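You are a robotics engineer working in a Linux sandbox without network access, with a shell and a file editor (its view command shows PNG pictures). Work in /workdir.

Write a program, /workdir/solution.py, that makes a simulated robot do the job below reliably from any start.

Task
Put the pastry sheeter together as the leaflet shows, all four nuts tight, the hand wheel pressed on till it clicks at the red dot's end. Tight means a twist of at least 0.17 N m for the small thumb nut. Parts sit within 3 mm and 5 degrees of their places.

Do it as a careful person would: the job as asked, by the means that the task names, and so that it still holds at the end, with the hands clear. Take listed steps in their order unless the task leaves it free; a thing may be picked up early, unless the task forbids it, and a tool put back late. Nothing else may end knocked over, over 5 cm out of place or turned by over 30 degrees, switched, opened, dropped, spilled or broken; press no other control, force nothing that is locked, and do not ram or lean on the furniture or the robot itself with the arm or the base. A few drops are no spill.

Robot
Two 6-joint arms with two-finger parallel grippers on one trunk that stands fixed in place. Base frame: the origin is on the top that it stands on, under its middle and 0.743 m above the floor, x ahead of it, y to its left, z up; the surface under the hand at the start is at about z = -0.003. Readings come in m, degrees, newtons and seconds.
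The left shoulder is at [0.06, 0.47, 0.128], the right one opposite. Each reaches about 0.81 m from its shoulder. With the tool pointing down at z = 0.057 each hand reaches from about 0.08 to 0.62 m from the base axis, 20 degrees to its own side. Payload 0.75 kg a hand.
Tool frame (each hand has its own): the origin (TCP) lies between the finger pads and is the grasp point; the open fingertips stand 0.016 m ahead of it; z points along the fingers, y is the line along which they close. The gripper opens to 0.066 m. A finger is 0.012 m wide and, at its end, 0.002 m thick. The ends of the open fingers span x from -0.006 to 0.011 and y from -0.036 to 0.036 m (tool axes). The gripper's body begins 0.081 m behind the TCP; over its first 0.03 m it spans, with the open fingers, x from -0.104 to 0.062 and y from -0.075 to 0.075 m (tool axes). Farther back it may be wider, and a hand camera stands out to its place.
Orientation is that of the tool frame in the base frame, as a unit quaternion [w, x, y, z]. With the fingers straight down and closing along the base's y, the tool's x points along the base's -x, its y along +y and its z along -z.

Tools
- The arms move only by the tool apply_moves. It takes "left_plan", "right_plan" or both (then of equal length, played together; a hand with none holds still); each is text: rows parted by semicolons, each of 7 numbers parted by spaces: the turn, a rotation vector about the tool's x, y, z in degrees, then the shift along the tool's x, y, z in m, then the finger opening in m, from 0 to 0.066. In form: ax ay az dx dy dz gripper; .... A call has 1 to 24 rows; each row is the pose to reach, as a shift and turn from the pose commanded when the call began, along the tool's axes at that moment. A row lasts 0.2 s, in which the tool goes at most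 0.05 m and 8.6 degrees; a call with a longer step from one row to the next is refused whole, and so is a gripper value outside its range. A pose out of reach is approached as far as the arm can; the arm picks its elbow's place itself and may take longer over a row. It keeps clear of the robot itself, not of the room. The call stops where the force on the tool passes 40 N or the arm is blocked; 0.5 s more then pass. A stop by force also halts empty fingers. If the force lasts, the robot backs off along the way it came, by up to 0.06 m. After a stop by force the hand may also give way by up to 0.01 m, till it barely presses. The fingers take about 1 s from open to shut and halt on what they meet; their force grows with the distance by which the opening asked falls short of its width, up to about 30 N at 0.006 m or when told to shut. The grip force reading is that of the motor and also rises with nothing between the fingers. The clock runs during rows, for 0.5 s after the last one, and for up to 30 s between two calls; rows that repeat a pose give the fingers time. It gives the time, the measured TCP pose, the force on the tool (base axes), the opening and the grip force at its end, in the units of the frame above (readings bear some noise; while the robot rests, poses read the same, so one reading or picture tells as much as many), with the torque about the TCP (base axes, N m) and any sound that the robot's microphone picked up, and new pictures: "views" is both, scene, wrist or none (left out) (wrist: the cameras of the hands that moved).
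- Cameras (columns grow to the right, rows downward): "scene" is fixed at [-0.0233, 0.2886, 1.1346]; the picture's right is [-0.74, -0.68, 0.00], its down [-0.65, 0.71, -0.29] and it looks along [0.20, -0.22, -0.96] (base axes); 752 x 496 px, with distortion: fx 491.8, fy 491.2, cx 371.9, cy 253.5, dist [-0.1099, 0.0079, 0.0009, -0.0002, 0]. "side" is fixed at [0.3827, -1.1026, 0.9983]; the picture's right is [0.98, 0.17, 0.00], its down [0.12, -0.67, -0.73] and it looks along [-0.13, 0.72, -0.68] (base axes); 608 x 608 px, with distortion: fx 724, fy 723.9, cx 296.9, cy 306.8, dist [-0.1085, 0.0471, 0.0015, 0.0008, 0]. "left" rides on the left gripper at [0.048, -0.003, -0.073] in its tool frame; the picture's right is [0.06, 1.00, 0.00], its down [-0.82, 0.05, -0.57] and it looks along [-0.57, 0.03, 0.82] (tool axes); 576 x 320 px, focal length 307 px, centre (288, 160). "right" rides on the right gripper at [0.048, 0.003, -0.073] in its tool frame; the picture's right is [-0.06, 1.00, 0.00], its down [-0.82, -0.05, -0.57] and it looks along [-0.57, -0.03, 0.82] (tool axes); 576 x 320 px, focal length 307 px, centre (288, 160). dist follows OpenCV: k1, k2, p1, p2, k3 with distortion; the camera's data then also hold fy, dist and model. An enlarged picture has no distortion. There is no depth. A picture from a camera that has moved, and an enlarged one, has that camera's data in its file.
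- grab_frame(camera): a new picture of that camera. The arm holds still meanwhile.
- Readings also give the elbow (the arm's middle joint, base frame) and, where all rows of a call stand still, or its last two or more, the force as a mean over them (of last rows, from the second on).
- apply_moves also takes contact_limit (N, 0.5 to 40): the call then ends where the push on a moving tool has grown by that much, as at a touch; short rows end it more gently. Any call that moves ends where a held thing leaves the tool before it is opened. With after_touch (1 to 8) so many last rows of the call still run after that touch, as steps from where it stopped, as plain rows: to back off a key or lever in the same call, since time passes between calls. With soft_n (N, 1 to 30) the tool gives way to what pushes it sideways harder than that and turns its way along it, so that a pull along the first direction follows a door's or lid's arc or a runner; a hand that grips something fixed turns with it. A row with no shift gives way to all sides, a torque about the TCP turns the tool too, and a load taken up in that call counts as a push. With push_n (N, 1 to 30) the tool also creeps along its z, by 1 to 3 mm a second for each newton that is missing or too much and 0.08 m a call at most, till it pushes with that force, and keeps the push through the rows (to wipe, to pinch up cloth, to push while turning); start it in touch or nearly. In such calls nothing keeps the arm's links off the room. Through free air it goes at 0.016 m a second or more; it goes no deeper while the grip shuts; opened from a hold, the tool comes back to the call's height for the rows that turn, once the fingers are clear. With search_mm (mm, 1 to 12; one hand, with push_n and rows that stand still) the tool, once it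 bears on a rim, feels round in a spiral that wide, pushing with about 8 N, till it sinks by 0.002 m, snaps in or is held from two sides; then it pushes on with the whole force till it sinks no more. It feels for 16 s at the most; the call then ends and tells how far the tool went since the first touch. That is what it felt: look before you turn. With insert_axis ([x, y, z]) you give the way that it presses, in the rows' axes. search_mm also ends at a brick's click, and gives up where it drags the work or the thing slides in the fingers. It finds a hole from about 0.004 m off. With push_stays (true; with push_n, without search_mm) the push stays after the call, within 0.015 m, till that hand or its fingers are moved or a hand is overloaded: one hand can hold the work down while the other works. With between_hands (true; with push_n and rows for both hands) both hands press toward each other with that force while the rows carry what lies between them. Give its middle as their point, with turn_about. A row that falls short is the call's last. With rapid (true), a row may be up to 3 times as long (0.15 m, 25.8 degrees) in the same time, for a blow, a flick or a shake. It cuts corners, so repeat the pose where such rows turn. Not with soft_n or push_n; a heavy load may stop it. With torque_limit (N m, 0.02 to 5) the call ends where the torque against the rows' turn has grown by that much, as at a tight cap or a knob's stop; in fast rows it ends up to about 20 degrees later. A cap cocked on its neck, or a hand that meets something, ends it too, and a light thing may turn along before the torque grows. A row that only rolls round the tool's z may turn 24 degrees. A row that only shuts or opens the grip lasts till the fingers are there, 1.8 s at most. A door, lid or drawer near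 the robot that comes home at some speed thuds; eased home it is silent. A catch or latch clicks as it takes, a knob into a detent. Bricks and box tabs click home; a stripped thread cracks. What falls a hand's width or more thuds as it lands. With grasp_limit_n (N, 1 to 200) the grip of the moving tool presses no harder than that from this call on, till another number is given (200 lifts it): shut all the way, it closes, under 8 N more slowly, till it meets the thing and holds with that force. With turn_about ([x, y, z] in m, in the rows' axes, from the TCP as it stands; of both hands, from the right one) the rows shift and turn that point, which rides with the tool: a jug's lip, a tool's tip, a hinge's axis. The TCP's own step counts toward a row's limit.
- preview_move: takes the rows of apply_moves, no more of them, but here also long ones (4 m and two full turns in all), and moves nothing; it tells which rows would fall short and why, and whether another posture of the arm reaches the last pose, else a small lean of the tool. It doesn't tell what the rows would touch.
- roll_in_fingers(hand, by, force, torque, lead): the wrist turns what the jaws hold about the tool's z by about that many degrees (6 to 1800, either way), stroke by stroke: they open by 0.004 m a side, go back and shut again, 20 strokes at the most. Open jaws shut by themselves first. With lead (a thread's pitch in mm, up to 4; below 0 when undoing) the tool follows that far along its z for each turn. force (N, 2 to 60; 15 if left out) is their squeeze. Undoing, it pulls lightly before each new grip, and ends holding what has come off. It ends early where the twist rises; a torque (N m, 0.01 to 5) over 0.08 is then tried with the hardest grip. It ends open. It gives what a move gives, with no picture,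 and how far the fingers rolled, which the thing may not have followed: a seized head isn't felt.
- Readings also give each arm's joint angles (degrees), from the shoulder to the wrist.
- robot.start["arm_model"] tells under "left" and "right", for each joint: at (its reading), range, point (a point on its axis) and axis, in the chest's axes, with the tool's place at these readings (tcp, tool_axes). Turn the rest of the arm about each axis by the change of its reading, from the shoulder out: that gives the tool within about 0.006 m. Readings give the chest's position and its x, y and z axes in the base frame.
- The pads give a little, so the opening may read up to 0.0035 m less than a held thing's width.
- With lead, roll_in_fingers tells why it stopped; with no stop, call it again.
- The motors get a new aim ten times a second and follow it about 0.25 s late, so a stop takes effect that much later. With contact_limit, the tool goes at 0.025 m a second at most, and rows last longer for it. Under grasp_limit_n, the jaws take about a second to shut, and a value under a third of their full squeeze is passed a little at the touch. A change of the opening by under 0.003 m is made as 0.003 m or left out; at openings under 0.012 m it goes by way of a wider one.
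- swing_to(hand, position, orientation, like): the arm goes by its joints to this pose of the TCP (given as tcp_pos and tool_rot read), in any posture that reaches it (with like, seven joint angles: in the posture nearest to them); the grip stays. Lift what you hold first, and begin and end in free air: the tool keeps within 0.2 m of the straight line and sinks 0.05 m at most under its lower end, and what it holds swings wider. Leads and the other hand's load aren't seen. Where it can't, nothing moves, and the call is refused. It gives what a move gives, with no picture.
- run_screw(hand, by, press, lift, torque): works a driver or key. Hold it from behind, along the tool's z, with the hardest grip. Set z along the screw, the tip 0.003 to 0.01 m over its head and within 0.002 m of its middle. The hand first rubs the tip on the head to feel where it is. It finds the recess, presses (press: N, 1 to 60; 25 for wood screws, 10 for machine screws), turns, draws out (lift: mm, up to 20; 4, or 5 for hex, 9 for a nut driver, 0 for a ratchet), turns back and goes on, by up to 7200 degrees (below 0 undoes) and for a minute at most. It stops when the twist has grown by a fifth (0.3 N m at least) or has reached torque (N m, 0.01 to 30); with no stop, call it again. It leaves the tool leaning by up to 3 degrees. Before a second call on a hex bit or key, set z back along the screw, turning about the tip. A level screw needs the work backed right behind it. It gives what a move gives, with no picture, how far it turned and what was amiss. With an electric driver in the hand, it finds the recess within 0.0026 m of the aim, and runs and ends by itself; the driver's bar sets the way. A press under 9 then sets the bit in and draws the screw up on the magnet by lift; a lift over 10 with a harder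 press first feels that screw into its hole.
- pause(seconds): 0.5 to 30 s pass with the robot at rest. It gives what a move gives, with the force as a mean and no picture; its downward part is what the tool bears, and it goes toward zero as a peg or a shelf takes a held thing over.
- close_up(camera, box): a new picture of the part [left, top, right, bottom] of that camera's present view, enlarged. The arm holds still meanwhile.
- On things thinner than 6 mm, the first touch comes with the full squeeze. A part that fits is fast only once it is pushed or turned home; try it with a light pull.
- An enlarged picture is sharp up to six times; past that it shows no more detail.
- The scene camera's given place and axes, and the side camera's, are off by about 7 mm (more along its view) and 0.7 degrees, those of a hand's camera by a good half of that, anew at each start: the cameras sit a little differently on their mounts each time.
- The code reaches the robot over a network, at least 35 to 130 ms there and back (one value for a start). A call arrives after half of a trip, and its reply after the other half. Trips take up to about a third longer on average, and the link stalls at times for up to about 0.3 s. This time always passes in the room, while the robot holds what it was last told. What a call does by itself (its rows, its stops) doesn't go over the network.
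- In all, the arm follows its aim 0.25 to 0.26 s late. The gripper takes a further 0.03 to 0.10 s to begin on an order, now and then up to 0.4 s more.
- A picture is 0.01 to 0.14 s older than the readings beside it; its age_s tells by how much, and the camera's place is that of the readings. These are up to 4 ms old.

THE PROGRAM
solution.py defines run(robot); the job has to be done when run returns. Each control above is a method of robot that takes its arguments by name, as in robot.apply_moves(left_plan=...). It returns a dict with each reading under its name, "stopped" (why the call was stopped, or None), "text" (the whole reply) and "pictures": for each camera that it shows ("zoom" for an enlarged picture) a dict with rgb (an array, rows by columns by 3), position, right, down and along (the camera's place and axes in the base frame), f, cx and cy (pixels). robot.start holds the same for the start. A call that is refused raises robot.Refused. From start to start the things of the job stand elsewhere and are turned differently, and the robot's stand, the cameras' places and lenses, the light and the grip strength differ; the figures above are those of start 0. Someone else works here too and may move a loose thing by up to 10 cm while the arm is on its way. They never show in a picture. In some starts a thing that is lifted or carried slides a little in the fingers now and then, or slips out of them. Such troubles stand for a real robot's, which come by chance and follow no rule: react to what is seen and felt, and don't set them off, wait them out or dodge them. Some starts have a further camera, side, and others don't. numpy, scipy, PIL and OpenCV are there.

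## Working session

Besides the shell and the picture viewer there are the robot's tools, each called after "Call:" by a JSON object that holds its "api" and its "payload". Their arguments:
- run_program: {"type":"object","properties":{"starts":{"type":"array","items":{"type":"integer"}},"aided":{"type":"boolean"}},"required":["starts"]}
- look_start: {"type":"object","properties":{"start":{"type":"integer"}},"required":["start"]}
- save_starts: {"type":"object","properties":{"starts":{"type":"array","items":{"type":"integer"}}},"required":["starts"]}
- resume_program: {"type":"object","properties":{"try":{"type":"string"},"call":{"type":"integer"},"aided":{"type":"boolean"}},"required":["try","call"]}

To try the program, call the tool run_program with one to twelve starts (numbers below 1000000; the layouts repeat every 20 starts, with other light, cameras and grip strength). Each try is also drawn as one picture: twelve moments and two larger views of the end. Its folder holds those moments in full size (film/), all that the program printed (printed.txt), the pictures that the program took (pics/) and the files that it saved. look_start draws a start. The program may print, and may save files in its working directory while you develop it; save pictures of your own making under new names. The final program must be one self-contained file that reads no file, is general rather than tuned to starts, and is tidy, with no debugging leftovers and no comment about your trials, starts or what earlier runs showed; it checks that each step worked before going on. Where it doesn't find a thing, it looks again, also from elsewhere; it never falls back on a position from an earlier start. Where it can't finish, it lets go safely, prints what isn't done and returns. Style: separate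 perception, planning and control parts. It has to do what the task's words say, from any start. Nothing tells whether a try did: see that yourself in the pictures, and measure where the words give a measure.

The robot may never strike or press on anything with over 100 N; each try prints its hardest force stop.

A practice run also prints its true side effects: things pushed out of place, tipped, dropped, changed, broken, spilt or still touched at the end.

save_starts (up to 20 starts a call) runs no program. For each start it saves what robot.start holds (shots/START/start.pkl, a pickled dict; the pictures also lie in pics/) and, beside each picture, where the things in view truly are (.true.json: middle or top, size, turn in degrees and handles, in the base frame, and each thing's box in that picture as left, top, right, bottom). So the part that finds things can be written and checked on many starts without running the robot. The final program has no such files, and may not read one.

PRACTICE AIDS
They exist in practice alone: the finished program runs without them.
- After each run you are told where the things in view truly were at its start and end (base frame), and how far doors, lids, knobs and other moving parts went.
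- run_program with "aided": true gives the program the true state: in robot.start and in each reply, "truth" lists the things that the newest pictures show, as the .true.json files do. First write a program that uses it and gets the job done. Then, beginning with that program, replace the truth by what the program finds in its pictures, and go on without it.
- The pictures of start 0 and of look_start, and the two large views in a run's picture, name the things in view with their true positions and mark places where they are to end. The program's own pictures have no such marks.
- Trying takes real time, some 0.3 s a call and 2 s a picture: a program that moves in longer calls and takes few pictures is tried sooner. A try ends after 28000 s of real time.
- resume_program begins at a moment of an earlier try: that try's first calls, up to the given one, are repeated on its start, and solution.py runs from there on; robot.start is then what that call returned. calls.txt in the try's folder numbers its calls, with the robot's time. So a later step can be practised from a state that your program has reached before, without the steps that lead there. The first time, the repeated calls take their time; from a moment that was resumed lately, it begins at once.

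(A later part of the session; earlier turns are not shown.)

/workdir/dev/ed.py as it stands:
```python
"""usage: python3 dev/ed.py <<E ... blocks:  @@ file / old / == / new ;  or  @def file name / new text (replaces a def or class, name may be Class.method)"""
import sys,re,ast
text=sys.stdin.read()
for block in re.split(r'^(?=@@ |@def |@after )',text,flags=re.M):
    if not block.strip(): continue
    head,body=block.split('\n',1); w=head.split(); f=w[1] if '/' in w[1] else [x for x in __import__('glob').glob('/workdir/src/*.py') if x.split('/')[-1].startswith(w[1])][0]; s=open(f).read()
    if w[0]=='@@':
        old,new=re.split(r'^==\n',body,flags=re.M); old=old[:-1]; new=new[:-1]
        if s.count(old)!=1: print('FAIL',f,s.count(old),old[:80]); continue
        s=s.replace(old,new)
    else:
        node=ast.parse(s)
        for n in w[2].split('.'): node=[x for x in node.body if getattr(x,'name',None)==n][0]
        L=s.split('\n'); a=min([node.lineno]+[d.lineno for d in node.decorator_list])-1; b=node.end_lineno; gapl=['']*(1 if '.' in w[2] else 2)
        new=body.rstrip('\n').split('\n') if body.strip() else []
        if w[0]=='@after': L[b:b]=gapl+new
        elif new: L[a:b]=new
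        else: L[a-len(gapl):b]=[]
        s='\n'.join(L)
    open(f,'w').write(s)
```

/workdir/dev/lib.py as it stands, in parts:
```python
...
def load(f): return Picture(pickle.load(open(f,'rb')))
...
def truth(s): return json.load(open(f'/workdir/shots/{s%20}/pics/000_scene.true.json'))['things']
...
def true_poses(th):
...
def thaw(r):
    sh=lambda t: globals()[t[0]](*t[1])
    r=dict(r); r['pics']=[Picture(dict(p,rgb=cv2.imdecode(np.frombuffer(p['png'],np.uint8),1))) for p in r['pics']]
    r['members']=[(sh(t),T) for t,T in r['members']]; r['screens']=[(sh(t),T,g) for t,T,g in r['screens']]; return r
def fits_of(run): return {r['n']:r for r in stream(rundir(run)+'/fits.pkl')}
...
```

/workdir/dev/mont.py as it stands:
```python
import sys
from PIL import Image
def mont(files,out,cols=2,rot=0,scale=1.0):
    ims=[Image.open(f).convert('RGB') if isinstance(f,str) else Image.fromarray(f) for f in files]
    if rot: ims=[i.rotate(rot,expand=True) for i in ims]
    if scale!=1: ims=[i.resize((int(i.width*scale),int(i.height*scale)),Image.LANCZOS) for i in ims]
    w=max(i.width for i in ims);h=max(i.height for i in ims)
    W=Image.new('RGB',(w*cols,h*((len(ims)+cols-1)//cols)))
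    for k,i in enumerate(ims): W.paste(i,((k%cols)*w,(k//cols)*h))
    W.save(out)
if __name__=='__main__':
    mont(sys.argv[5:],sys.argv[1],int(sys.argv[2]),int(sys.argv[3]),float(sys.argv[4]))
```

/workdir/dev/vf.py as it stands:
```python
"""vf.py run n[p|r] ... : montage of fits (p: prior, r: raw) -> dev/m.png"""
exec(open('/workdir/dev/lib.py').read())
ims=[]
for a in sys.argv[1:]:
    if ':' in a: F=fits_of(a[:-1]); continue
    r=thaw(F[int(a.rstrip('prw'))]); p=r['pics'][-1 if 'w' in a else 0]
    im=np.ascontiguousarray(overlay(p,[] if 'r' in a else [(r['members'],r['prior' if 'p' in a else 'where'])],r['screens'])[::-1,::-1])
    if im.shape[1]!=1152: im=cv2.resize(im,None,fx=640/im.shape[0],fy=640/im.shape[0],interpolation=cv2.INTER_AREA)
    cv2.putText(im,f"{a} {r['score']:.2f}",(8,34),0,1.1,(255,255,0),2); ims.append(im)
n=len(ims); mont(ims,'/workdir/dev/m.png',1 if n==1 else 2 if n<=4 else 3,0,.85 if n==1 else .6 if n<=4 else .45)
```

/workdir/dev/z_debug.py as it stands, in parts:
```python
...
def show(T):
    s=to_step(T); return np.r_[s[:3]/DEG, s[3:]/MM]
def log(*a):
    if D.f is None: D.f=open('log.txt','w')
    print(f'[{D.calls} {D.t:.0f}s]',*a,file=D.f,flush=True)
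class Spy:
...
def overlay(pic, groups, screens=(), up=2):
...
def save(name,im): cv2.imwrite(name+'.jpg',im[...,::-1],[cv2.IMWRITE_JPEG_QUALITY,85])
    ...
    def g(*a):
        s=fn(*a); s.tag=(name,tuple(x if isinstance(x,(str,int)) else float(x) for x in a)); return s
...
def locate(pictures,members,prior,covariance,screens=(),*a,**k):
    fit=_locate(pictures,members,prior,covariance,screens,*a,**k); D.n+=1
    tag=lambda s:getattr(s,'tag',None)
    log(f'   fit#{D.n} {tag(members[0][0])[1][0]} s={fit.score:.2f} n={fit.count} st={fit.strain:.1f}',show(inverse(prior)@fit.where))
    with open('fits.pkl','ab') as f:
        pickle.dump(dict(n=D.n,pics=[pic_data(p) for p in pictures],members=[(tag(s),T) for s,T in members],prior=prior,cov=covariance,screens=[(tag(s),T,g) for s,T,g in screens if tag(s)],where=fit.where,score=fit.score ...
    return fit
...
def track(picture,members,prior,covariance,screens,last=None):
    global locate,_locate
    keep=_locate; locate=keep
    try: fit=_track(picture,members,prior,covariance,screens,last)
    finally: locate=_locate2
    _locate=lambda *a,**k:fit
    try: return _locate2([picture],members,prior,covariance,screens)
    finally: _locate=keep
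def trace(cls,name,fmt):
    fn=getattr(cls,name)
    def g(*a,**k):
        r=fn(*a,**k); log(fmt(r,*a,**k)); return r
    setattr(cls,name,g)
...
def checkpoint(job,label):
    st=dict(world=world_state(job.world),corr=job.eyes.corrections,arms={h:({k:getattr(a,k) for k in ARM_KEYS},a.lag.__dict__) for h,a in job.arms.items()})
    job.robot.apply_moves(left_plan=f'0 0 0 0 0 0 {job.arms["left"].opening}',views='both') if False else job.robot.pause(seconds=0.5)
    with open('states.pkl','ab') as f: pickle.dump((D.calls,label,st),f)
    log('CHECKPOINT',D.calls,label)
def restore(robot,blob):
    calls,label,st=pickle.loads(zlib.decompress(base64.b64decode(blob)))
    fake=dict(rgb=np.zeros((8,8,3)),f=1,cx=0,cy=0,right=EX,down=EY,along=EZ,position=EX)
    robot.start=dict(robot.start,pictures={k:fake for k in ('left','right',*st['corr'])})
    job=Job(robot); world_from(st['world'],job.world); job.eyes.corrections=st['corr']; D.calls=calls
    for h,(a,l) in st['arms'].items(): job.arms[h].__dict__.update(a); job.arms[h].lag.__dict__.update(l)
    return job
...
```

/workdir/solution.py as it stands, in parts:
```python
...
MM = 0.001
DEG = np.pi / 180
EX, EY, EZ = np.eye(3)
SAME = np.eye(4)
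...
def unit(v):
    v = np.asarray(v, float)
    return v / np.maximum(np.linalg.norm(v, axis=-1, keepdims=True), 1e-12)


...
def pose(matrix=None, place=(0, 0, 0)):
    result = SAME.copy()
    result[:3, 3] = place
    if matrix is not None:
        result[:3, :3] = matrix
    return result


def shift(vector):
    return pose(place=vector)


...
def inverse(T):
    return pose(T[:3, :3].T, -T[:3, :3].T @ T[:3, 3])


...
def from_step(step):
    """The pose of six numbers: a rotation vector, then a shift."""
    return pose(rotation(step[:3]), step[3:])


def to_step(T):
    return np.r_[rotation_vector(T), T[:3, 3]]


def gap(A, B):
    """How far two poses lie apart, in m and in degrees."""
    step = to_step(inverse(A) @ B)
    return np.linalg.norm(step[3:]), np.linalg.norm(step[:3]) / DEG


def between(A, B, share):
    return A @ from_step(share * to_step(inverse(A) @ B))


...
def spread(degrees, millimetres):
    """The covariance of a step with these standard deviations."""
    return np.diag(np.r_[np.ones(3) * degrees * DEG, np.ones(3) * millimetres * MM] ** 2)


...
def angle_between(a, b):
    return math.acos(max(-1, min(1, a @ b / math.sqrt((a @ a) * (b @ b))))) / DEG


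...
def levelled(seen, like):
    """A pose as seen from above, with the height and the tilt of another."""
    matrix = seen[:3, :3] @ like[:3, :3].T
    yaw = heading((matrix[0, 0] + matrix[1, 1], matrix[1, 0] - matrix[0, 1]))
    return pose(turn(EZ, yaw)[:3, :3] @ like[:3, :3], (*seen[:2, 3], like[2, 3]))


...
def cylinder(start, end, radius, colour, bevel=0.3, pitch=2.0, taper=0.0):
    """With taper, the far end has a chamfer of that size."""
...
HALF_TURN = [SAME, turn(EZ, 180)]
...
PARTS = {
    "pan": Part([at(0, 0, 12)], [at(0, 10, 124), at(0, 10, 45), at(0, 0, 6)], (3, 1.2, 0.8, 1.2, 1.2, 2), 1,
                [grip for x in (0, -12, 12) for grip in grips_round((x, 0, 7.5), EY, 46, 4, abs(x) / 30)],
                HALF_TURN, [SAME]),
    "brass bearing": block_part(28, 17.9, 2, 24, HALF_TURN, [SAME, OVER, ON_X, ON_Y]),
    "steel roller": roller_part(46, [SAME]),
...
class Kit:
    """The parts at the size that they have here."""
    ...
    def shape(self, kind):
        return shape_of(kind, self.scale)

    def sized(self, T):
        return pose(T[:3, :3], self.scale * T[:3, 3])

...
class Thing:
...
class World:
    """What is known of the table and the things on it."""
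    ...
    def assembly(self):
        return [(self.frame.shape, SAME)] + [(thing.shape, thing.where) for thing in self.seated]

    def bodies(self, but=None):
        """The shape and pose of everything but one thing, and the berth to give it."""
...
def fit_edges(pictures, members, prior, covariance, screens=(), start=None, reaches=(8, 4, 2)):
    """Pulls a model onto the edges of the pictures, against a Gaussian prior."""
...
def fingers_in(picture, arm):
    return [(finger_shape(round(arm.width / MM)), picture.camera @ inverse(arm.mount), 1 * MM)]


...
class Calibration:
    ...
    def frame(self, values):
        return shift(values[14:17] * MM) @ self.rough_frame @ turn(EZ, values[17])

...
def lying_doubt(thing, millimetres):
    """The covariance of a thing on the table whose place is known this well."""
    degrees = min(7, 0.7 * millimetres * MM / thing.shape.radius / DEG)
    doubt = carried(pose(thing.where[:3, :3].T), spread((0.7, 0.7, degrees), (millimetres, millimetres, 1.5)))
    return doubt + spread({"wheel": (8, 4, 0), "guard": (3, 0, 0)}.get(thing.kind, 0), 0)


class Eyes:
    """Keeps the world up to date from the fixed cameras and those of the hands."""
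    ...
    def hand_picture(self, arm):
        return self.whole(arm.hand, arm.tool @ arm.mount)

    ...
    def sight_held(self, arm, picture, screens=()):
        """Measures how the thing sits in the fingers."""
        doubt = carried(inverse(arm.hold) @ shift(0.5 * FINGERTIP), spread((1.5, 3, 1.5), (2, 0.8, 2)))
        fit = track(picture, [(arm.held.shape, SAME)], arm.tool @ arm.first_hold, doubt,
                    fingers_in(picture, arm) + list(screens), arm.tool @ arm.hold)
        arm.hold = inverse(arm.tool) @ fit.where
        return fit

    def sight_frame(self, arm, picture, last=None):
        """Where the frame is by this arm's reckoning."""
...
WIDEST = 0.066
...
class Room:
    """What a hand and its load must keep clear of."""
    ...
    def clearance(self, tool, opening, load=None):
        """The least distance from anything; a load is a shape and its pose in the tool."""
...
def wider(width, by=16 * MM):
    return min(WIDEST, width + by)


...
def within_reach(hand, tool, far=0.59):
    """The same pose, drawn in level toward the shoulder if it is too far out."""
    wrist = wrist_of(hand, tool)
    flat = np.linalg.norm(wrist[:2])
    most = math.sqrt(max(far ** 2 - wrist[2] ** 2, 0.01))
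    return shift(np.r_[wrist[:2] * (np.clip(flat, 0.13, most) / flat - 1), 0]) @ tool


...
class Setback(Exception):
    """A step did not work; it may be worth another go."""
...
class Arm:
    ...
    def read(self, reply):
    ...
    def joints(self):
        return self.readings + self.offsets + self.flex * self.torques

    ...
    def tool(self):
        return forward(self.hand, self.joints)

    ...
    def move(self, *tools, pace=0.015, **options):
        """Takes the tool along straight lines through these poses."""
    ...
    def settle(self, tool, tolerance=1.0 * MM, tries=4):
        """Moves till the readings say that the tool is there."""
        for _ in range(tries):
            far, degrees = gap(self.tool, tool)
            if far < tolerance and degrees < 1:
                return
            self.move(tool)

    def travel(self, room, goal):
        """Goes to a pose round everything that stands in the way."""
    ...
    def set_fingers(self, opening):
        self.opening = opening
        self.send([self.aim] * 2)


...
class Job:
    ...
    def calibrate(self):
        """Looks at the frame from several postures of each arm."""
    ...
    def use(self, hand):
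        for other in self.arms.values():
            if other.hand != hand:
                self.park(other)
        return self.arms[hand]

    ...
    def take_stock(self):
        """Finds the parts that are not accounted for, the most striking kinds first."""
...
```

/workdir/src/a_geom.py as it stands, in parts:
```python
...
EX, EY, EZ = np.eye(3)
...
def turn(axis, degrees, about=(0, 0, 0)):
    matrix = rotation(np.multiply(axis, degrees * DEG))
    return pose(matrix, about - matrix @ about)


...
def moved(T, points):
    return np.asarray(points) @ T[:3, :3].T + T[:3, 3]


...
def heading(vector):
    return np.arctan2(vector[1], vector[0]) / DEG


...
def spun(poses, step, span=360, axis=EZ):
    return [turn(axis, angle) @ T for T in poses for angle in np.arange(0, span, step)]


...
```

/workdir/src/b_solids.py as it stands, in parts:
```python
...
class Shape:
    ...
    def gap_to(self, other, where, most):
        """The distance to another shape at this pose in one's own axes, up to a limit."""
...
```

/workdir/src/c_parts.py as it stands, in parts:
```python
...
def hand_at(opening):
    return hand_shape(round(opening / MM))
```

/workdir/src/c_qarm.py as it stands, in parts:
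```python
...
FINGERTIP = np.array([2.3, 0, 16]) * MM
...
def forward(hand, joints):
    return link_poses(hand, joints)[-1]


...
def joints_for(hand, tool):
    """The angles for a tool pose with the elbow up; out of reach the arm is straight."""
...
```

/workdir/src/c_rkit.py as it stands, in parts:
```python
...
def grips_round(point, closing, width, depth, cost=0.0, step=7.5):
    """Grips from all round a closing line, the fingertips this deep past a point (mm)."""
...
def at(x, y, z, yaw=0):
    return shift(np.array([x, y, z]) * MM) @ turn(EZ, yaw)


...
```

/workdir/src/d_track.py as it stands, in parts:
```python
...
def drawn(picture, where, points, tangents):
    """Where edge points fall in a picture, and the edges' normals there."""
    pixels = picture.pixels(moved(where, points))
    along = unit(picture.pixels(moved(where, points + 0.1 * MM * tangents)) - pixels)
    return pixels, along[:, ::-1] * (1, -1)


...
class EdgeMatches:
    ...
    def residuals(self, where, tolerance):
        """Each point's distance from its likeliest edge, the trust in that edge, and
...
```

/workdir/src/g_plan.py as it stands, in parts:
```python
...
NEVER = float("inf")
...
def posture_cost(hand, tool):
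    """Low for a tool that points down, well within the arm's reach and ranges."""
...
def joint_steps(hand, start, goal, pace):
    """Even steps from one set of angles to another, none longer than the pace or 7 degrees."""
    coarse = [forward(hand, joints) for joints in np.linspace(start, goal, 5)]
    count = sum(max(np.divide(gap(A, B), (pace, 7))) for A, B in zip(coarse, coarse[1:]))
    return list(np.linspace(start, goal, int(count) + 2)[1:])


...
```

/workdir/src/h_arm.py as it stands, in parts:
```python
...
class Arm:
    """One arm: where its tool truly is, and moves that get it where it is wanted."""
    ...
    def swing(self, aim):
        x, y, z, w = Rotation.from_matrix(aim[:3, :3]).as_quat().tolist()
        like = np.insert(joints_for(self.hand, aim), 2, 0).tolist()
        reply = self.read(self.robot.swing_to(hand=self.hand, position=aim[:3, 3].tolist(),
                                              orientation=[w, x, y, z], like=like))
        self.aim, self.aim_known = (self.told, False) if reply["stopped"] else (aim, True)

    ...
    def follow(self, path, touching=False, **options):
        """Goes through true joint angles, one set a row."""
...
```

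View /workdir/dev/m.png

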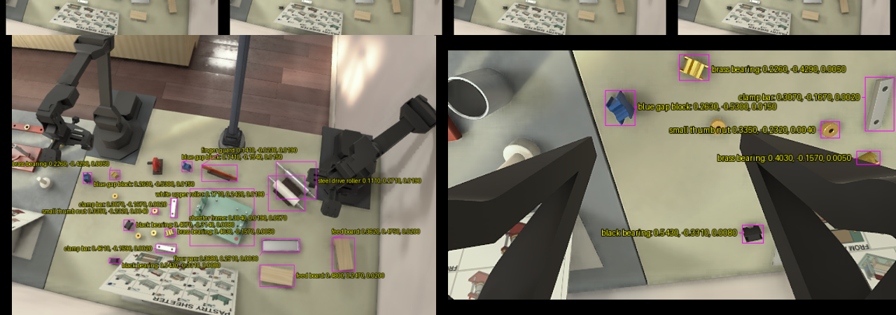

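```bash
cd /workdir && python3 dev/ed.py <<'E'
@after g_plan Room
def elbow_is_in(hand, joints):
    """An upper arm that leans back must not swing out over the table's side."""
    return -0.3 * math.sin(joints[1] * DEG) * math.sin(joints[0] * DEG) < 0.085
@@ g_plan
    if spare < 7:
==
    if spare < 7 or not elbow_is_in(joints):
@@ g_plan
def elbow_is_in(hand, joints):
==
def elbow_is_in(joints, by=0.0):
@@ g_plan
DEG) < 0.085
==
DEG) < 0.085 - by
@@ g_plan
            if room.clearance(T, opening, load) < needed:
==
            if not elbow_is_in(joints, -0.015) or room.clearance(T, opening, load) < needed:
@after g_plan within_reach
def backed_off(hand, tool, far):
    return within_reach(hand, shift(far * unit(EZ - tool[:3, 2])) @ tool, 0.596)


def raised(hand, tool, far):
    return within_reach(hand, shift(far * EZ) @ tool, 0.596)
@@ f_eyes
            ways = HALF_TURN if thing.kind == "steel roller" else [SAME]
            fits = [locate([close], [(thing.shape, T)], thing.where, lying_doubt(thing, 2), around) for T in ways]
            best, way = max(zip(fits, ways), key=lambda entry: entry[0].score)
            thing.where = best.where @ way
==
            thing.where = locate([close], [(thing.shape, SAME)], thing.where, lying_doubt(thing, 2), around).where
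            if thing.kind == "steel roller":
                end = self.world.kit.shape("drive end")
                thing.where = max((thing.where @ T for T in HALF_TURN), key=lambda where: fit_edges(
                    [close], [(end, SAME)], where, spread(0.2, 0.3), around, reaches=(3, 2)).score)
@@ c_parts
    "blue block": lambda
==
    "drive end": lambda: ([cylinder((101, 0, 0), (118, 0, 0), 5, "steel", taper=1.2)], []),
    "blue block": lambda
@after f_eyes Eyes.sight_frame
    def sight_seated(self, arm, picture, frame, shape, seat, height):
        """Where a part is in the frame, given that it is at most this high above its seat."""
        screens = fingers_in(picture, arm) + [(other, frame @ T, 0.0) for other, T in self.world.assembly()]
        doubt = spread(1.5, (1, 1.5, 1 + height / MM / 4))
        fit = track(picture, [(shape, SAME)], frame @ seat @ shift(height / 3 * EZ), doubt, screens, frame @ seat)
        return inverse(frame) @ fit.where, fit
E
cat > src/i_hand.py <<'E'
UNITS = np.array([DEG] * 3 + [MM] * 3)


class Handler:
    """One arm at work on parts, steered by its camera."""

    def __init__(self, arm, eyes):
        self.arm, self.hand, self.eyes, self.world = arm, arm.hand, eyes, eyes.world
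        self.frame = self.world.frame.where     # by this arm's reckoning

    def pick(self, thing, grip):
        arm = self.arm
        arm.set_fingers(wider(grip.width))
        arm.travel(Room(self.world), backed_off(self.hand, thing.where @ grip.tool, 0.04))
        seen = self.sight(thing)
        for back, play, tries in ((0.035, 2.0, 2), (0.012, 2.5, 2), (0, 1.1, 4)):
            for _ in range(tries):
                arm.move(backed_off(self.hand, seen @ grip.tool, back), pace=0.01)
                seen = self.sight(thing, seen)
                if gap(arm.tool, backed_off(self.hand, seen @ grip.tool, back))[0] < play * MM:
                    break
        slip = to_step(inverse(arm.tool) @ seen @ grip.tool) * (0, 1, 0, 1, 0, 1)
        arm.set_fingers(0.0)
        if not max(grip.width - 5 * MM, 0.3 * MM) < arm.width < grip.width + 3 * MM:
            arm.set_fingers(wider(grip.width))
            raise Setback(f"the fingers did not close on the {thing.kind} as they should")
        self.world.loose.remove(thing)
        arm.held, arm.hold = thing, from_step(slip) @ inverse(grip.tool)
        arm.first_hold = arm.hold
        arm.move(raised(self.hand, arm.tool, 0.03), pace=0.008)
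        self.eyes.sight_held(arm, self.eyes.hand_picture(arm))

    def sight(self, thing, last=None):
        seen = self.eyes.sight(self.arm, thing, last)
        if seen is None:
            self.world.loose.remove(thing)
            raise Setback(f"the {thing.kind} is not where it was")
        return seen

    def let_go(self, by):
        arm, thing = self.arm, self.arm.held
        arm.set_fingers(wider(arm.width, by + 2 * MM))
        arm.held = None
        return thing

    def set_down(self, spot):
        arm = self.arm
        arm.travel(Room(self.world), raised(self.hand, spot @ inverse(arm.hold), 0.025))
        self.eyes.sight_held(arm, self.eyes.hand_picture(arm))
        arm.settle(shift(5 * MM * EZ) @ spot @ inverse(arm.hold))
        arm.move(shift(-2 * MM * EZ) @ spot @ inverse(arm.hold), pace=0.002, touching=True)
        where = levelled(arm.tool @ arm.hold, spot)
        thing = self.let_go(14 * MM)
        thing.where = where
        self.world.loose.append(thing)
        arm.move(backed_off(self.hand, arm.tool, 0.04))

    def measure(self):
        """Where the held part is in the frame."""
        arm, picture = self.arm, self.eyes.hand_picture(self.arm)
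        self.eyes.sight_held(arm, picture, [(shape, self.frame @ T, 0.5 * MM) for shape, T in self.world.assembly()])
        self.frame = self.eyes.sight_frame(arm, picture, self.frame)
        return inverse(self.frame) @ arm.tool @ arm.hold

    def bring(self, goal, **options):
        """Moves the held part to a pose in the frame; gives by how much it is off."""
        self.arm.move(self.frame @ goal @ inverse(self.arm.hold), **options)
        return to_step(inverse(goal) @ self.measure()) / UNITS

    def steer(self, goal, play, tries=8):
        for index in range(tries):
            if (np.abs(self.bring(goal, pace=0.01)) < np.multiply(play, 1 + 0.1 * index)).all():
                return

    def seat(self, carry):
        arm, part, kit = self.arm, PARTS[carry.thing.kind], self.world.kit
        way = [carry.seat @ kit.sized(T) for T in part.way]
        end = carry.seat @ pose(part.way[-1][:3, :3], carry.drop * EZ)
        arm.travel(Room(self.world), self.world.frame.where @ way[0] @ inverse(arm.hold))
        self.measure()
        for goal in way[:-1]:
            self.steer(goal, np.multiply(part.play, 1.5) + 0.5, 3)
        length = gap(way[-1], end)[0]
        for _ in range(6):
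            self.steer(way[-1], part.play)
            for far in (*np.arange(0.007, length - 0.003, 0.015), length):
                error = self.bring(between(way[-1], end, far / length), pace=0.004, touching=True)
                if error[5] > 2:
                    break
            else:
                break
        else:
            raise Setback(f"the {carry.thing.kind} does not go in")
        thing = self.let_go(5 * MM)
        arm.move(raised(self.hand, arm.tool, length + 0.015), pace=0.01)
        arm.set_fingers(WIDEST)
        picture = self.eyes.hand_picture(arm)
        self.frame = self.eyes.sight_frame(arm, picture, self.frame)
        thing.where, fit = self.eyes.sight_seated(arm, picture, self.frame, thing.shape, carry.seat, carry.drop)
        self.world.seated.append(thing)


E
python3 dev/ed.py <<'E'
@after k_job Job.take_stock
    def fit(self, kind, seat):
        world = self.world
        for _ in range(4):
            carry = next_carry(world, [thing for thing in world.loose if thing.kind == kind], seat)
            if carry is None:
                raise Setback(f"no hand can bring a {kind} to its place")
            handler = Handler(self.use(carry.hand), self.eyes)
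            carry.thing.where = carry.start
            handler.pick(carry.thing, carry.grip)
            if carry.spot is None:
                return handler.seat(carry)
            handler.set_down(carry.spot)
@@ dev/z_debug.py
def world_state(w):
==
def lean(T): return angle_between(T[:3,2],-EZ)
trace(Handler,'bring',lambda r,s,goal,**k:f'  bring z={goal[2,3]/MM:.0f} err {r} F {s.arm.force.round(0)} slip {show(s.arm.hold@inverse(s.arm.first_hold)).round(1)}')
trace(Handler,'pick',lambda r,s,t,g:f' PICKED {t.kind} w={s.arm.width/MM:.1f}/{g.width/MM:.1f} off {show(s.arm.hold@g.tool).round(1)}')
trace(Eyes,'sight_seated',lambda r,s,arm,p,fr,sh,seat,h:f' SEATED {sh.tag[1][0]} {show(inverse(seat)@r[0]).round(1)} s={r[1].score:.2f} n={r[1].count}')
_next_carry=next_carry
def next_carry(world,*a,**k):
    t=time.process_time(); c=_next_carry(world,*a,**k)
    log('PLAN',c and f'{c.thing.kind} {c.hand} cost {c.cost:.1f} lean {lean(c.start@c.grip.tool):.0f} drop {c.drop/MM:.0f} '+('' if c.spot is None else f'spot {c.spot[:2,3]}'),'%.1fs'%(time.process_time()-t)); return c
def world_state(w):
E
cat > dev/x_go.py <<'E'
def run(robot):
    robot=Spy(robot)
    try:
        if BLOB: job=restore(robot,BLOB)
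        else:
            job=Job(robot); job.calibrate(); S=job.take_stock(); save('plan',overlay(S.view,[([(s,SAME)],T) for s,T,_ in job.world.bodies()],up=1)); checkpoint(job,'survey')
        w=job.world
        steps=[(kind,w.kit.sized(seat)) for kind,part in PARTS.items() for seat in part.seats]
        for kind,seat in steps[len(w.seated):14]:
            job.fit(kind,seat); checkpoint(job,f'{len(w.seated)} {kind}')
    except Exception: log(traceback.format_exc())
E
cat > dev/mk.sh <<'E'
#!/bin/bash
# usage: mk.sh [tail [run.start checkpoint-prefix]]   builds solution.py
cd /workdir; if [ -z "$1" ]; then cat src/[a-y]_*.py > solution.py; else cat src/[a-y]_*.py dev/z_debug.py dev/x_$1.py > solution.py
python3 - "$2" "$3" <<'P' >> solution.py
import sys,pickle,glob,base64,zlib
if not sys.argv[1]: print('BLOB=None'); sys.exit()
a,_,b=sys.argv[1].partition('.'); d=sorted(glob.glob(f'runs/{int(a):03d}_start{b or "*"}'))[0]; f=open(d+'/states.pkl','rb')
while True:
    s=pickle.load(f)
    if s[1].split()[0]==sys.argv[2]: break
print('BLOB=',base64.b64encode(zlib.compress(pickle.dumps(s)))); print('resume',d,s[0],file=sys.stderr)
P
fi; python3 -m py_compile solution.py && wc -l solution.py
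E
cat > dev/t14.py <<'E'
exec(open('/workdir/dev/lib.py').read())
def world_of(s):
    th=truth(s); tp,k=true_poses(th); w=World(); w.kit=Kit(k)
    for kind,T in tp:
        t=Thing(kind,w.kit.shape(kind),T,2.)
        if kind=='frame': w.frame=t; w.level=T[2,3]
        else: w.loose.append(t)
    return w
for s in map(int,sys.argv[1:]):
    w=world_of(s); out=[]
    for kind,part in PARTS.items():
        for seat in part.seats[:1] if kind=='nut' else part.seats:
            seat=w.kit.sized(seat); th=[t for t in w.loose if t.kind==kind]
            if not th: continue
            for _ in range(3):
                t=time.time(); c=next_carry(w,th,seat)
                out.append(kind[:3]+(':NONE' if c is None else f":{c.hand[0]}{c.cost:.1f}/{angle_between((c.start@c.grip.tool)[:3,2],-EZ):.0f}"+('' if c.spot is None else 'T')+(f'd{c.drop/MM:.0f}' if c.drop>.002 else ''))+(f'({time.time()-t:.0f}s)' if time.time()-t>2 else ''))
                if c is None or c.spot is None: break
                c.thing.where=c.spot
            x=c.thing if c else th[0]; w.loose.remove(x); x.where=seat; w.seated.append(x)
    print(s,' '.join(out),flush=True)
E
python3 dev/t14.py 0 3
```

```text
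0 pan:l2.0/0 bra:r1.5/0d3 bra:r2.4/0T bra:l1.5/0d3 ste:l0.7/7 blu:r0.8/0 blu:r2.1/15T(3s) blu:l0.8/0 whi:l0.6/0 bla:r1.3/0d3 bla:r2.0/0T bla:l1.4/0d3 boa:NONE(4s) boa:NONE(2s) gua:l1.2/8 bar:r1.8/0 bar:r3.6/0T(10s) bar:l1.8/0 nut:r1.4/0
3 pan:l2.8/8 bra:r4.9/45d6 bra:r3.9/22d24 ste:l1.0/8 blu:r2.9/37 blu:r1.5/22 whi:l0.7/7 bla:r4.3/38d6 bla:r3.5/30d6 boa:NONE(3s) boa:NONE gua:l1.0/7 bar:r4.8/37d4 bar:r3.0/22 nut:r4.5/38
```

```bash
cd /workdir && cat > dev/t15.py <<'E'
exec(open('/workdir/dev/lib.py').read())
for k in (0.93,1.085):
    kit=Kit(k); R=kit.shape('white roller'); RW=kit.sized(at(0,0,84.8))
    for depth in (3,1.5):
        g=grips_round((0,0,45.3),EY,56,depth)[0]; G=kit.sized(g.tool)@shift(-FINGERTIP)
        print(k,depth,[(l,[round(R.gap_to(hand_at(min(.066,.056*k+.005)),inverse(RW)@kit.sized(at(0,49,12+d))@turn(EX,-l)@G,.02)/MM,1).item() for d in (7,10,17)]) for l in (8,10,12,14)])
E
python3 dev/t15.py
```

```text
0.93 3 [(8, [-1.4, -0.7, 1.2]), (10, [0.9, 1.6, 3.3]), (12, [3.3, 3.9, 5.3]), (14, [5.7, 6.2, 7.3])]
0.93 1.5 [(8, [-0.9, -0.1, 1.6]), (10, [1.6, 2.1, 3.7]), (12, [4.0, 4.4, 5.9]), (14, [6.3, 6.7, 8.0])]
1.085 3 [(8, [-1.2, -0.3, 1.8]), (10, [1.5, 2.4, 4.1]), (12, [4.3, 5.0, 6.6]), (14, [7.1, 7.6, 9.1])]
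1.085 1.5 [(8, [-0.7, 0.3, 2.4]), (10, [2.2, 2.9, 4.8]), (12, [4.9, 5.6, 7.3]), (14, [7.7, 8.4, 9.8])]
```

```bash
cd /workdir && python3 dev/ed.py <<'E'
@@ c_rkit
turn(EX, -8)
==
turn(EX, -12)
@@ c_rkit
    drop: float         # from how high above its seat it may slide down by itself, mm
==
    drops: tuple        # the heights above its seat at which it may be let go, mm
@@ c_rkit
depth, drop, twins
==
depth, drops, twins
@@ c_rkit
1.3, 1.3), drop,
==
1.3, 1.3), drops,
@@ c_rkit
1.8, 2.5), 1,
==
1.8, 2.5), (0,),
@@ c_rkit
1.2, 1.2, 2), 1,
==
1.2, 1.2, 2), (0,),
@@ c_rkit
17.9, 2, 24,
==
17.9, 2, range(1, 24, 3),
@@ c_rkit
38.9, -3, 12,
==
38.9, -3, (1, 5, 9),
@@ c_rkit
24.3, 2, 6,
==
24.3, 2, (1, 4, 7),
@@ c_rkit
1.1, 1.3), 10,
==
1.1, 1.3), (7,),
@@ c_rkit
1.2, 1.3), 4,
==
1.2, 1.3), (1, 4),
@@ c_rkit
0.8, 1.2), 4,
==
0.8, 1.2), (1, 4),
@@ c_rkit
0.8, 1.2), 8,
==
0.8, 1.2), (0,),
@@ g_plan
np.arange(self.part.drop, -1, -3)
==
self.part.drops
E
dev/mk.sh go
```

```text
2166 solution.py
```

Call:
{"api": "run_program", "payload": {"starts": [20], "aided": true}}

```text
start 20: the program ran to its end; ended at 82 s after 60 calls; force stops 0; side effects: none; picture: runs/014_start20/film.png
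truly, at the start (base frame, m): sheeter frame middle [0.304, 0.019, 0.057], turned 77.0 degrees; flour pan middle [0.368, 0.251, 0.003], turned 101.0 degrees; brass bearing middle [0.403, -0.157, 0.005], turned -148.0 degrees; brass bearing middle [0.226, -0.429, 0.005], turned -28.0 degrees; blue gap block middle [0.141, -0.154, 0.015], turned 168.0 degrees; blue gap block middle [0.263, -0.53, 0.015], turned 116.0 degrees; black bearing middle [0.543, -0.331, 0.008], turned 10.0 degrees; black bearing middle [0.407, -0.314, 0.008], turned 71.0 degrees; steel drive roller middle [0.111, 0.271, 0.019], turned -34.0 degrees; white upper roller middle [0.171, 0.242, 0.019], turned 146.0 degrees; clamp bar middle [0.307, -0.167, 0.002], turned -83.0 degrees; feed board middle [0.48, 0.247, 0.02], turned 91.0 degrees; clamp bar middle [0.461, -0.159, 0.002], turned -179.0 degrees; feed board middle [0.362, 0.475, 0.02], turned -165.0 degrees; finger guard middle [0.141, -0.023, 0.019], turned -101.0 degrees; small thumb nut middle [0.335, -0.232, 0.004], turned -125.0 degrees
truly, at the end (base frame, m): sheeter frame middle [0.304, 0.019, 0.057], turned 77.0 degrees; flour pan middle [0.368, 0.251, 0.003], turned 101.0 degrees; brass bearing middle [0.403, -0.157, 0.005], turned -148.0 degrees; brass bearing middle [0.226, -0.429, 0.005], turned -28.0 degrees; blue gap block middle [0.141, -0.154, 0.015], turned 168.0 degrees; blue gap block middle [0.263, -0.53, 0.015], turned 116.0 degrees; black bearing middle [0.543, -0.331, 0.008], turned 10.0 degrees; black bearing middle [0.407, -0.314, 0.008], turned 71.0 degrees; steel drive roller middle [0.111, 0.271, 0.019], turned -34.0 degrees; white upper roller middle [0.171, 0.242, 0.019], turned 146.0 degrees; clamp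 bar middle [0.307, -0.167, 0.002], turned -83.0 degrees; feed board middle [0.48, 0.247, 0.02], turned 91.0 degrees; clamp bar middle [0.461, -0.159, 0.002], turned -179.0 degrees; feed board middle [0.362, 0.475, 0.02], turned -165.0 degrees; finger guard middle [0.141, -0.023, 0.019], turned -101.0 degrees; small thumb nut middle [0.335, -0.232, 0.004], turned -125.0 degrees
```

```bash
cd /workdir && sed -n '/CHECKPOINT/,$p' runs/014*/log.txt | cut -c1-200 | head -70
```

```text
(no output)
```

```bash
cd /workdir && tail -12 runs/014*/log.txt | cut -c1-200
```

```text
  File "solution.py", line 2015, in inspect
    return any(self.eyes.identify(arm, things) > 0.3 for arm in self.look_at(middle, distances))
  File "solution.py", line 2015, in <genexpr>
    return any(self.eyes.identify(arm, things) > 0.3 for arm in self.look_at(middle, distances))
                                                                ~~~~~~~~~~~~^^^^^^^^^^^^^^^^^^^
  File "solution.py", line 2008, in look_at
    self.use(hand).travel(room, tool)
    ~~~~~~~~~~~~~~~~~~~~~^^^^^^^^^^^^
  File "solution.py", line 1827, in travel
    raise Setback("there is no free way for the arm")
<run_path>.Setback: there is no free way for the arm
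```

```bash
cd /workdir && python3 dev/ed.py <<'E'
@@ a_geom
from scipy.spatial import ConvexHull
==
from scipy.sparse.csgraph import dijkstra
from scipy.spatial import ConvexHull
@def g_plan route
def waypoints(hand, start, goal):
    """Poses above and beside both ends of a journey, and some in the air between them."""
    chance = np.random.default_rng(0)
    for tool in (start, goal):
        yield backed_off(hand, tool, 0.05)
        for rise in (0.03, 0.07, 0.12, 0.18, 0.25):
            yield within_reach(hand, shift(rise * EZ) @ tool)
        for T in spun([SAME], 60):
            yield within_reach(hand, shift(T[:3, :3] @ (0.05, 0, 0.03)) @ tool)
    a, b = joints_for(hand, start), joints_for(hand, goal)
    for _ in range(30):
        joints = a + chance.random(6) * (b - a)
        joints[1:3] = chance.uniform((-25, 55), (15, 105))
        joints[3:5] = chance.random() * joints[3], chance.uniform(60, 105)
        yield forward(hand, joints)


def route(room, hand, start, goal, opening, load=None):
    """Postures between which the arm can go by its joints without touching anything.

    Near an end that lies close to something, less room is asked for."""
    ends = [(T[:3, 3], min(0.7 * free, free) - 0.5 * MM)
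            for T in (start, goal) for free in [room.clearance(T, opening, load)]]

    def is_free(joints):
        T = forward(hand, joints)
        needed = min(12 * MM, *(free + 0.12 * np.linalg.norm(T[:3, 3] - end) for end, free in ends))
        return elbow_is_in(joints, -0.015) and room.clearance(T, opening, load) >= needed

    @functools.lru_cache(maxsize=None)
    def is_open(a, b):
        steps = joint_steps(hand, nodes[a], nodes[b], 10 * MM)
        return all(is_free(joints) for first in (0, 2, 1, 3) for joints in steps[first::4])

    nodes = [joints_for(hand, T) for T in waypoints(hand, start, goal) if posture_cost(hand, T) < NEVER]
    nodes = np.array([joints_for(hand, start), joints_for(hand, goal), *filter(is_free, nodes)])
    lengths = 15 + np.linalg.norm((nodes[:, None] - nodes) * (1, 1, 1, 0.5, 0.5, 0.3), axis=2)
    for _ in range(500):
        before, path = dijkstra(lengths, indices=0, return_predecessors=True)[1], [1]
        if before[1] < 0:
            break
        while path[0] != 0:
            path.insert(0, before[path[0]])
        shut = next((leg for leg in zip(path, path[1:]) if not is_open(*leg)), None)
        if shut is None:
            return nodes[path[1:]]
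        lengths[shut] = lengths[shut[::-1]] = 0
    return None
@def h_arm Arm.travel
    def travel(self, room, goal):
        """Goes to a pose round everything that stands in the way."""
        if not self.aim_known:
            self.swing(self.aim)
        postures = route(room, self.hand, self.tool, goal, max(self.width, self.opening), self.load)
        if postures is None:
            raise Setback("there is no free way for the arm")
        path = [self.joints]
        for joints in postures:
            path += joint_steps(self.hand, path[-1], joints, 0.025 if self.held else 0.035)
            path.insert(-1, 0.3 * path[-2] + 0.7 * joints)
        if self.follow(path[1:]):
            raise Setback("the arm was stopped on its way")
E
dev/mk.sh go
```

```text
2173 solution.py
```

Call:
{"api": "run_program", "payload": {"starts": [20], "aided": true}}

```text
start 20: the program ran to its end; ended at 177 s after 136 calls; force stops 0; side effects: none; picture: runs/015_start20/film.png
truly, at the start (base frame, m): sheeter frame middle [0.304, 0.019, 0.057], turned 77.0 degrees; flour pan middle [0.368, 0.251, 0.003], turned 101.0 degrees; brass bearing middle [0.403, -0.157, 0.005], turned -148.0 degrees; brass bearing middle [0.226, -0.429, 0.005], turned -28.0 degrees; blue gap block middle [0.141, -0.154, 0.015], turned 168.0 degrees; blue gap block middle [0.263, -0.53, 0.015], turned 116.0 degrees; black bearing middle [0.543, -0.331, 0.008], turned 10.0 degrees; black bearing middle [0.407, -0.314, 0.008], turned 71.0 degrees; steel drive roller middle [0.111, 0.271, 0.019], turned -34.0 degrees; white upper roller middle [0.171, 0.242, 0.019], turned 146.0 degrees; clamp bar middle [0.307, -0.167, 0.002], turned -83.0 degrees; feed board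 middle [0.48, 0.247, 0.02], turned 91.0 degrees; clamp bar middle [0.461, -0.159, 0.002], turned -179.0 degrees; feed board middle [0.362, 0.475, 0.02], turned -165.0 degrees; finger guard middle [0.141, -0.023, 0.019], turned -101.0 degrees; small thumb nut middle [0.335, -0.232, 0.004], turned -125.0 degrees
truly, at the end (base frame, m): sheeter frame middle [0.304, 0.019, 0.057], turned 77.0 degrees; flour pan middle [0.375, 0.313, 0.003], turned 100.0 degrees; brass bearing middle [0.403, -0.157, 0.005], turned -148.0 degrees; brass bearing middle [0.226, -0.429, 0.005], turned -28.0 degrees; blue gap block middle [0.141, -0.154, 0.015], turned 168.0 degrees; blue gap block middle [0.263, -0.53, 0.015], turned 116.0 degrees; black bearing middle [0.543, -0.331, 0.008], turned 10.0 degrees; black bearing middle [0.407, -0.314, 0.008], turned 71.0 degrees; steel drive roller middle [0.111, 0.271, 0.019], turned -34.0 degrees; white upper roller middle [0.171, 0.242, 0.019], turned 146.0 degrees; clamp bar middle [0.307, -0.167, 0.002], turned -83.0 degrees; feed board middle [0.48, 0.247, 0.02], turned 91.0 degrees; clamp bar middle [0.461, -0.159, 0.002], turned -179.0 degrees; feed board middle [0.362, 0.475, 0.02], turned -165.0 degrees; finger guard middle [0.141, -0.023, 0.019], turned -101.0 degrees; small thumb nut middle [0.335, -0.232, 0.004], turned -125.0 degrees
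```

```bash
cd /workdir && sed -n '/CHECKPOINT\|Traceback/,$p' runs/015*/log.txt | cut -c1-200 | head -60
```

```text
[116 156s] CHECKPOINT 116 survey
[116 156s] PLAN pan left cost 2.2 lean 0 drop 0  0.3s
[120 165s]    fit#56 pan s=0.26 n=207 st=0.9 [ 0.11 -0.06 -0.38  1.    2.43  0.02]
[122 166s]    fit#57 pan s=0.28 n=203 st=1.1 [ 0.29 -0.07 -0.25  1.03  2.6   0.6 ]
[124 167s]    fit#58 pan s=0.29 n=201 st=1.1 [ 0.26 -0.08 -0.25  0.93  2.65  0.6 ]
[126 169s]    fit#59 pan s=0.29 n=209 st=1.3 [ 0.57 -0.01 -0.35  1.1   2.81 -0.01]
[128 170s]    fit#60 pan s=0.30 n=218 st=1.9 [ 0.37 -0.41 -0.14  1.48  3.15  1.91]
[130 171s]    fit#61 pan s=0.30 n=218 st=1.7 [ 0.27 -0.27 -0.2   1.72  3.09  1.7 ]
[132 172s]    fit#62 pan s=0.31 n=218 st=2.3 [ 0.34 -0.4  -0.25  3.88  3.25  1.99]
[134 174s]    fit#63 pan s=0.30 n=214 st=2.1 [ 0.3  -0.37 -0.15  2.79  3.26  2.06]
[136 177s] Traceback (most recent call last):
  File "solution.py", line 2171, in run
    job.fit(kind,seat); checkpoint(job,f'{len(w.seated)} {kind}')
    ~~~~~~~^^^^^^^^^^^
  File "solution.py", line 2058, in fit
    handler.pick(carry.thing, carry.grip)
    ~~~~~~~~~~~~^^^^^^^^^^^^^^^^^^^^^^^^^
  File "solution.py", line 2125, in g
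    r=fn(*a,**k); log(fmt(r,*a,**k)); return r
  File "solution.py", line 1873, in pick
    raise Setback(f"the fingers did not close on the {thing.kind} as they should")
<run_path>.Setback: the fingers did not close on the pan as they should
```

```bash
cd /workdir && python3 dev/vf.py 15: 40 56 63 63r
```

```text
(no output)
```

View /workdir/dev/m.png

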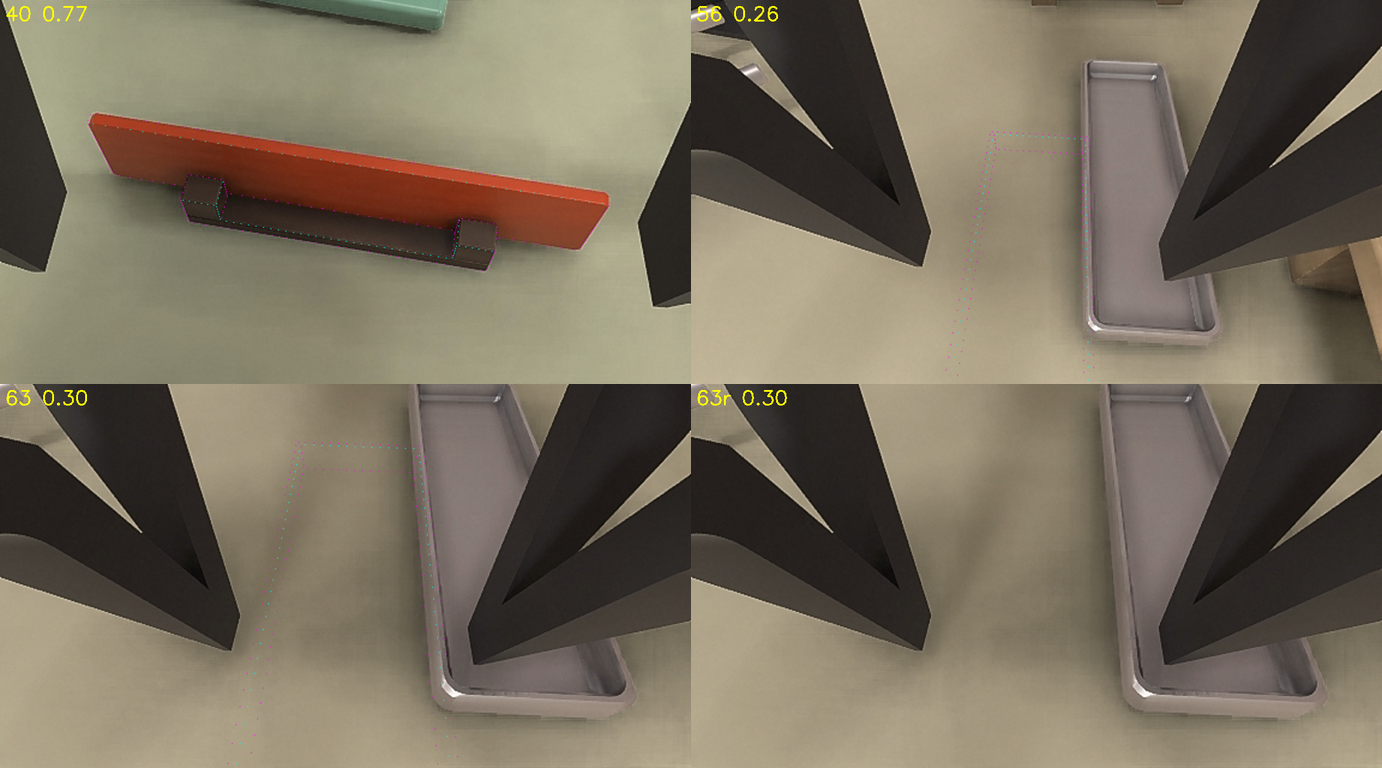

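```bash
cd /workdir && python3 dev/ed.py <<'E'
@def d_track Fit
@dataclass(eq=False)
class Fit:
    where: np.ndarray
    covariance: np.ndarray  # in the pose's own axes
    score: float            # how well the edges agree, from 0 to 1
    closure: float          # the same for the weaker half of the outline
    count: int
    strain: float           # standard deviations from the prior


def closure_of(match, where):
    pixels, trust = match.pixels[match.rim], match.residuals(where, 2.0)[1][match.rim]
    if len(trust) < 12:
        return 0.0
    order = np.argsort(heading((pixels - pixels.mean(0)).T))
    return np.mean(sorted(sector.mean() for sector in np.array_split(trust[order], 8))[:4])
@@ d_track
    return Fit(where, np.linalg.inv(firmness), trust @ worth / (worth.sum() + 3), len(worth),
               np.sqrt(stray @ stiffness @ stray))
==
    return Fit(where, np.linalg.inv(firmness), trust @ worth / (worth.sum() + 3),
               closure_of(matches[0], where), len(worth), np.sqrt(stray @ stiffness @ stray))
@@ dev/z_debug.py
s={fit.score:.2f} n=
==
s={fit.score:.2f}/{fit.closure:.2f} n=
E
cat > dev/t16.py <<'E'
exec(open('/workdir/dev/lib.py').read())
import collections
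rng=np.random.default_rng(0); T=collections.defaultdict(list); Fa=collections.defaultdict(list)
for run in sys.argv[1:]:
    for n,r0 in fits_of(run).items():
        kind=r0['members'][0][0][1][0]
        if kind not in PARTS: continue
        r=thaw(r0); f=fit_edges(r['pics'],r['members'],r['prior'],r['cov'],r['screens'],r['where'],(3,2)); T[kind].append(f.closure)
        for _ in range(2):
            a=rng.uniform(0,7); d=rng.uniform(.02,.05)
            g=locate(r['pics'],r['members'],shift([d*np.cos(a),d*np.sin(a),0])@r['where']@turn(EZ,rng.uniform(-30,30)),r['cov'],r['screens'])
            if gap(g.where,f.where)[0]>.005: Fa[kind].append((g.score,g.closure))
for k in T: print(k,np.sort(T[k])[[0,1,2,-1]],'false',np.sort(np.array(Fa[k]),0)[-2:].T.tolist().__repr__()[:0],np.sort(np.array(Fa[k]),0)[-2:].T.ravel())
E
python3 dev/t16.py 13.22 13.23 13.25 15
```

```text
white roller [0.38 0.52 0.55 0.74] false  [0.2  0.33 0.17 0.18]
steel roller [0.52 0.52 0.61 0.74] false  [0.19 0.32 0.2  0.25]
board [0.5  0.52 0.56 0.7 ] false  [0.41 0.55 0.26 0.5 ]
pan [0.03 0.03 0.03 0.44] false  [0.29 0.42 0.26 0.44]
guard [0.68 0.69 0.74 0.89] false  [0.51 0.69 0.25 0.41]
wheel [0.35 0.45 0.5  0.73] false  [0.21 0.21 0.21 0.29]
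blue block [0.58 0.59 0.63 0.78] false  [0.16 0.13]
nut [0.63 0.64 0.64 0.84] false  [0.19 0.36 0.1  0.24]
brass bearing [0.59 0.61 0.63 0.71] false  [0.55 0.7  0.54 0.67]
black bearing [0.61 0.67 0.71 0.82] false  [0.2  0.36 0.1  0.29]
bar [0.32 0.44 0.44 0.89] false  [0.35 0.62 0.17 0.36]
```

```bash
cd /workdir && python3 dev/ed.py <<'E'
@def d_track closure_of
def closure_of(match, where):
    """Cuts the outline into sectors, in which a long thing's ends count as much as its sides."""
    pixels, trust = match.pixels[match.rim], match.residuals(where, 2.0)[1][match.rim]
    if len(trust) < 12:
        return 0.0
    rounded = np.linalg.svd(pixels - pixels.mean(0), full_matrices=False)[0]
    sectors = np.round(heading((rounded / np.ptp(rounded, axis=0)).T) / 45) % 8
    means = sorted(trust[sectors == sector].mean() for sector in set(sectors))
    return np.mean(means[:(len(means) + 1) // 2])
@@ d_track
    worth = np.where(rim[keep], 1.0, 0.5).astype(np.float32)
    pixels = picture.pixels(moved(prior, points))
==
    pixels, normals = drawn(picture, prior, points, tangents)
    worth = worth_of(normals, rim[keep])
@after d_track thinned
def worth_of(normals, rim):
    """Silhouettes count more than inner edges, and rare directions more than common ones."""
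    alike = np.abs(normals @ normals.T) > 0.9
    worth = np.where(rim, 1.0, 0.5) / np.sqrt(alike.sum(1) + 3)
    return (worth * 0.75 * len(worth) / (worth.sum() + 1e-9)).astype(np.float32)
@@ d_track
        worth = np.concatenate([np.where(match.rim, 1.0, 0.5) for match in matches])
==
        worth = np.concatenate([worth_of(match.normals, match.rim) for match in matches])
@@ e_find
                worth = np.where(rim[keep], 1.0, 0.4).astype(np.float32)
==
                worth = worth_of(normals[keep], rim[keep])
E
cat > dev/t17.py <<'E'
exec(open('/workdir/dev/lib.py').read())
F=fits_of(15); r=thaw(F[56]); p=r['pics'][0]
f=locate([p],r['members'],shift([.007,.062,0])@r['prior'],spread((1,1,5),(25,25,2)),r['screens'],10,600); print(f.score,f.closure,show(inverse(r['prior'])@f.where))
a=overlay(p,[(r['members'],f.where)],r['screens'],up=4)[::-1,::-1][150:1200,1250:1850]
b=cv2.resize(p.rgb,None,fx=4,fy=4,interpolation=cv2.INTER_CUBIC)[::-1,::-1][150:1200,1250:1850]
mont([np.ascontiguousarray(a),np.ascontiguousarray(b)],'dev/m.png',1,90,.9)
print([t for t in r['truth'] if 'pan' in t['name']], r['prior'][:3,3], f.where[:3,3])
E
python3 dev/t17.py
```

```text
0.4779191931551098 0.48898782920974354 [  0.21  -0.36  -0.2   58.63 -39.28  -2.89]
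[{'name': 'flour pan', 'centre': [0.396, 0.314, 0.003], 'size': [0.139, 0.043, 0.012], 'yaw': 100.0, 'tilt': 0, 'foot_top_z': [-0.003, 0.009]}] [0.36 0.25 0.  ] [ 0.39  0.32 -0.  ]
```

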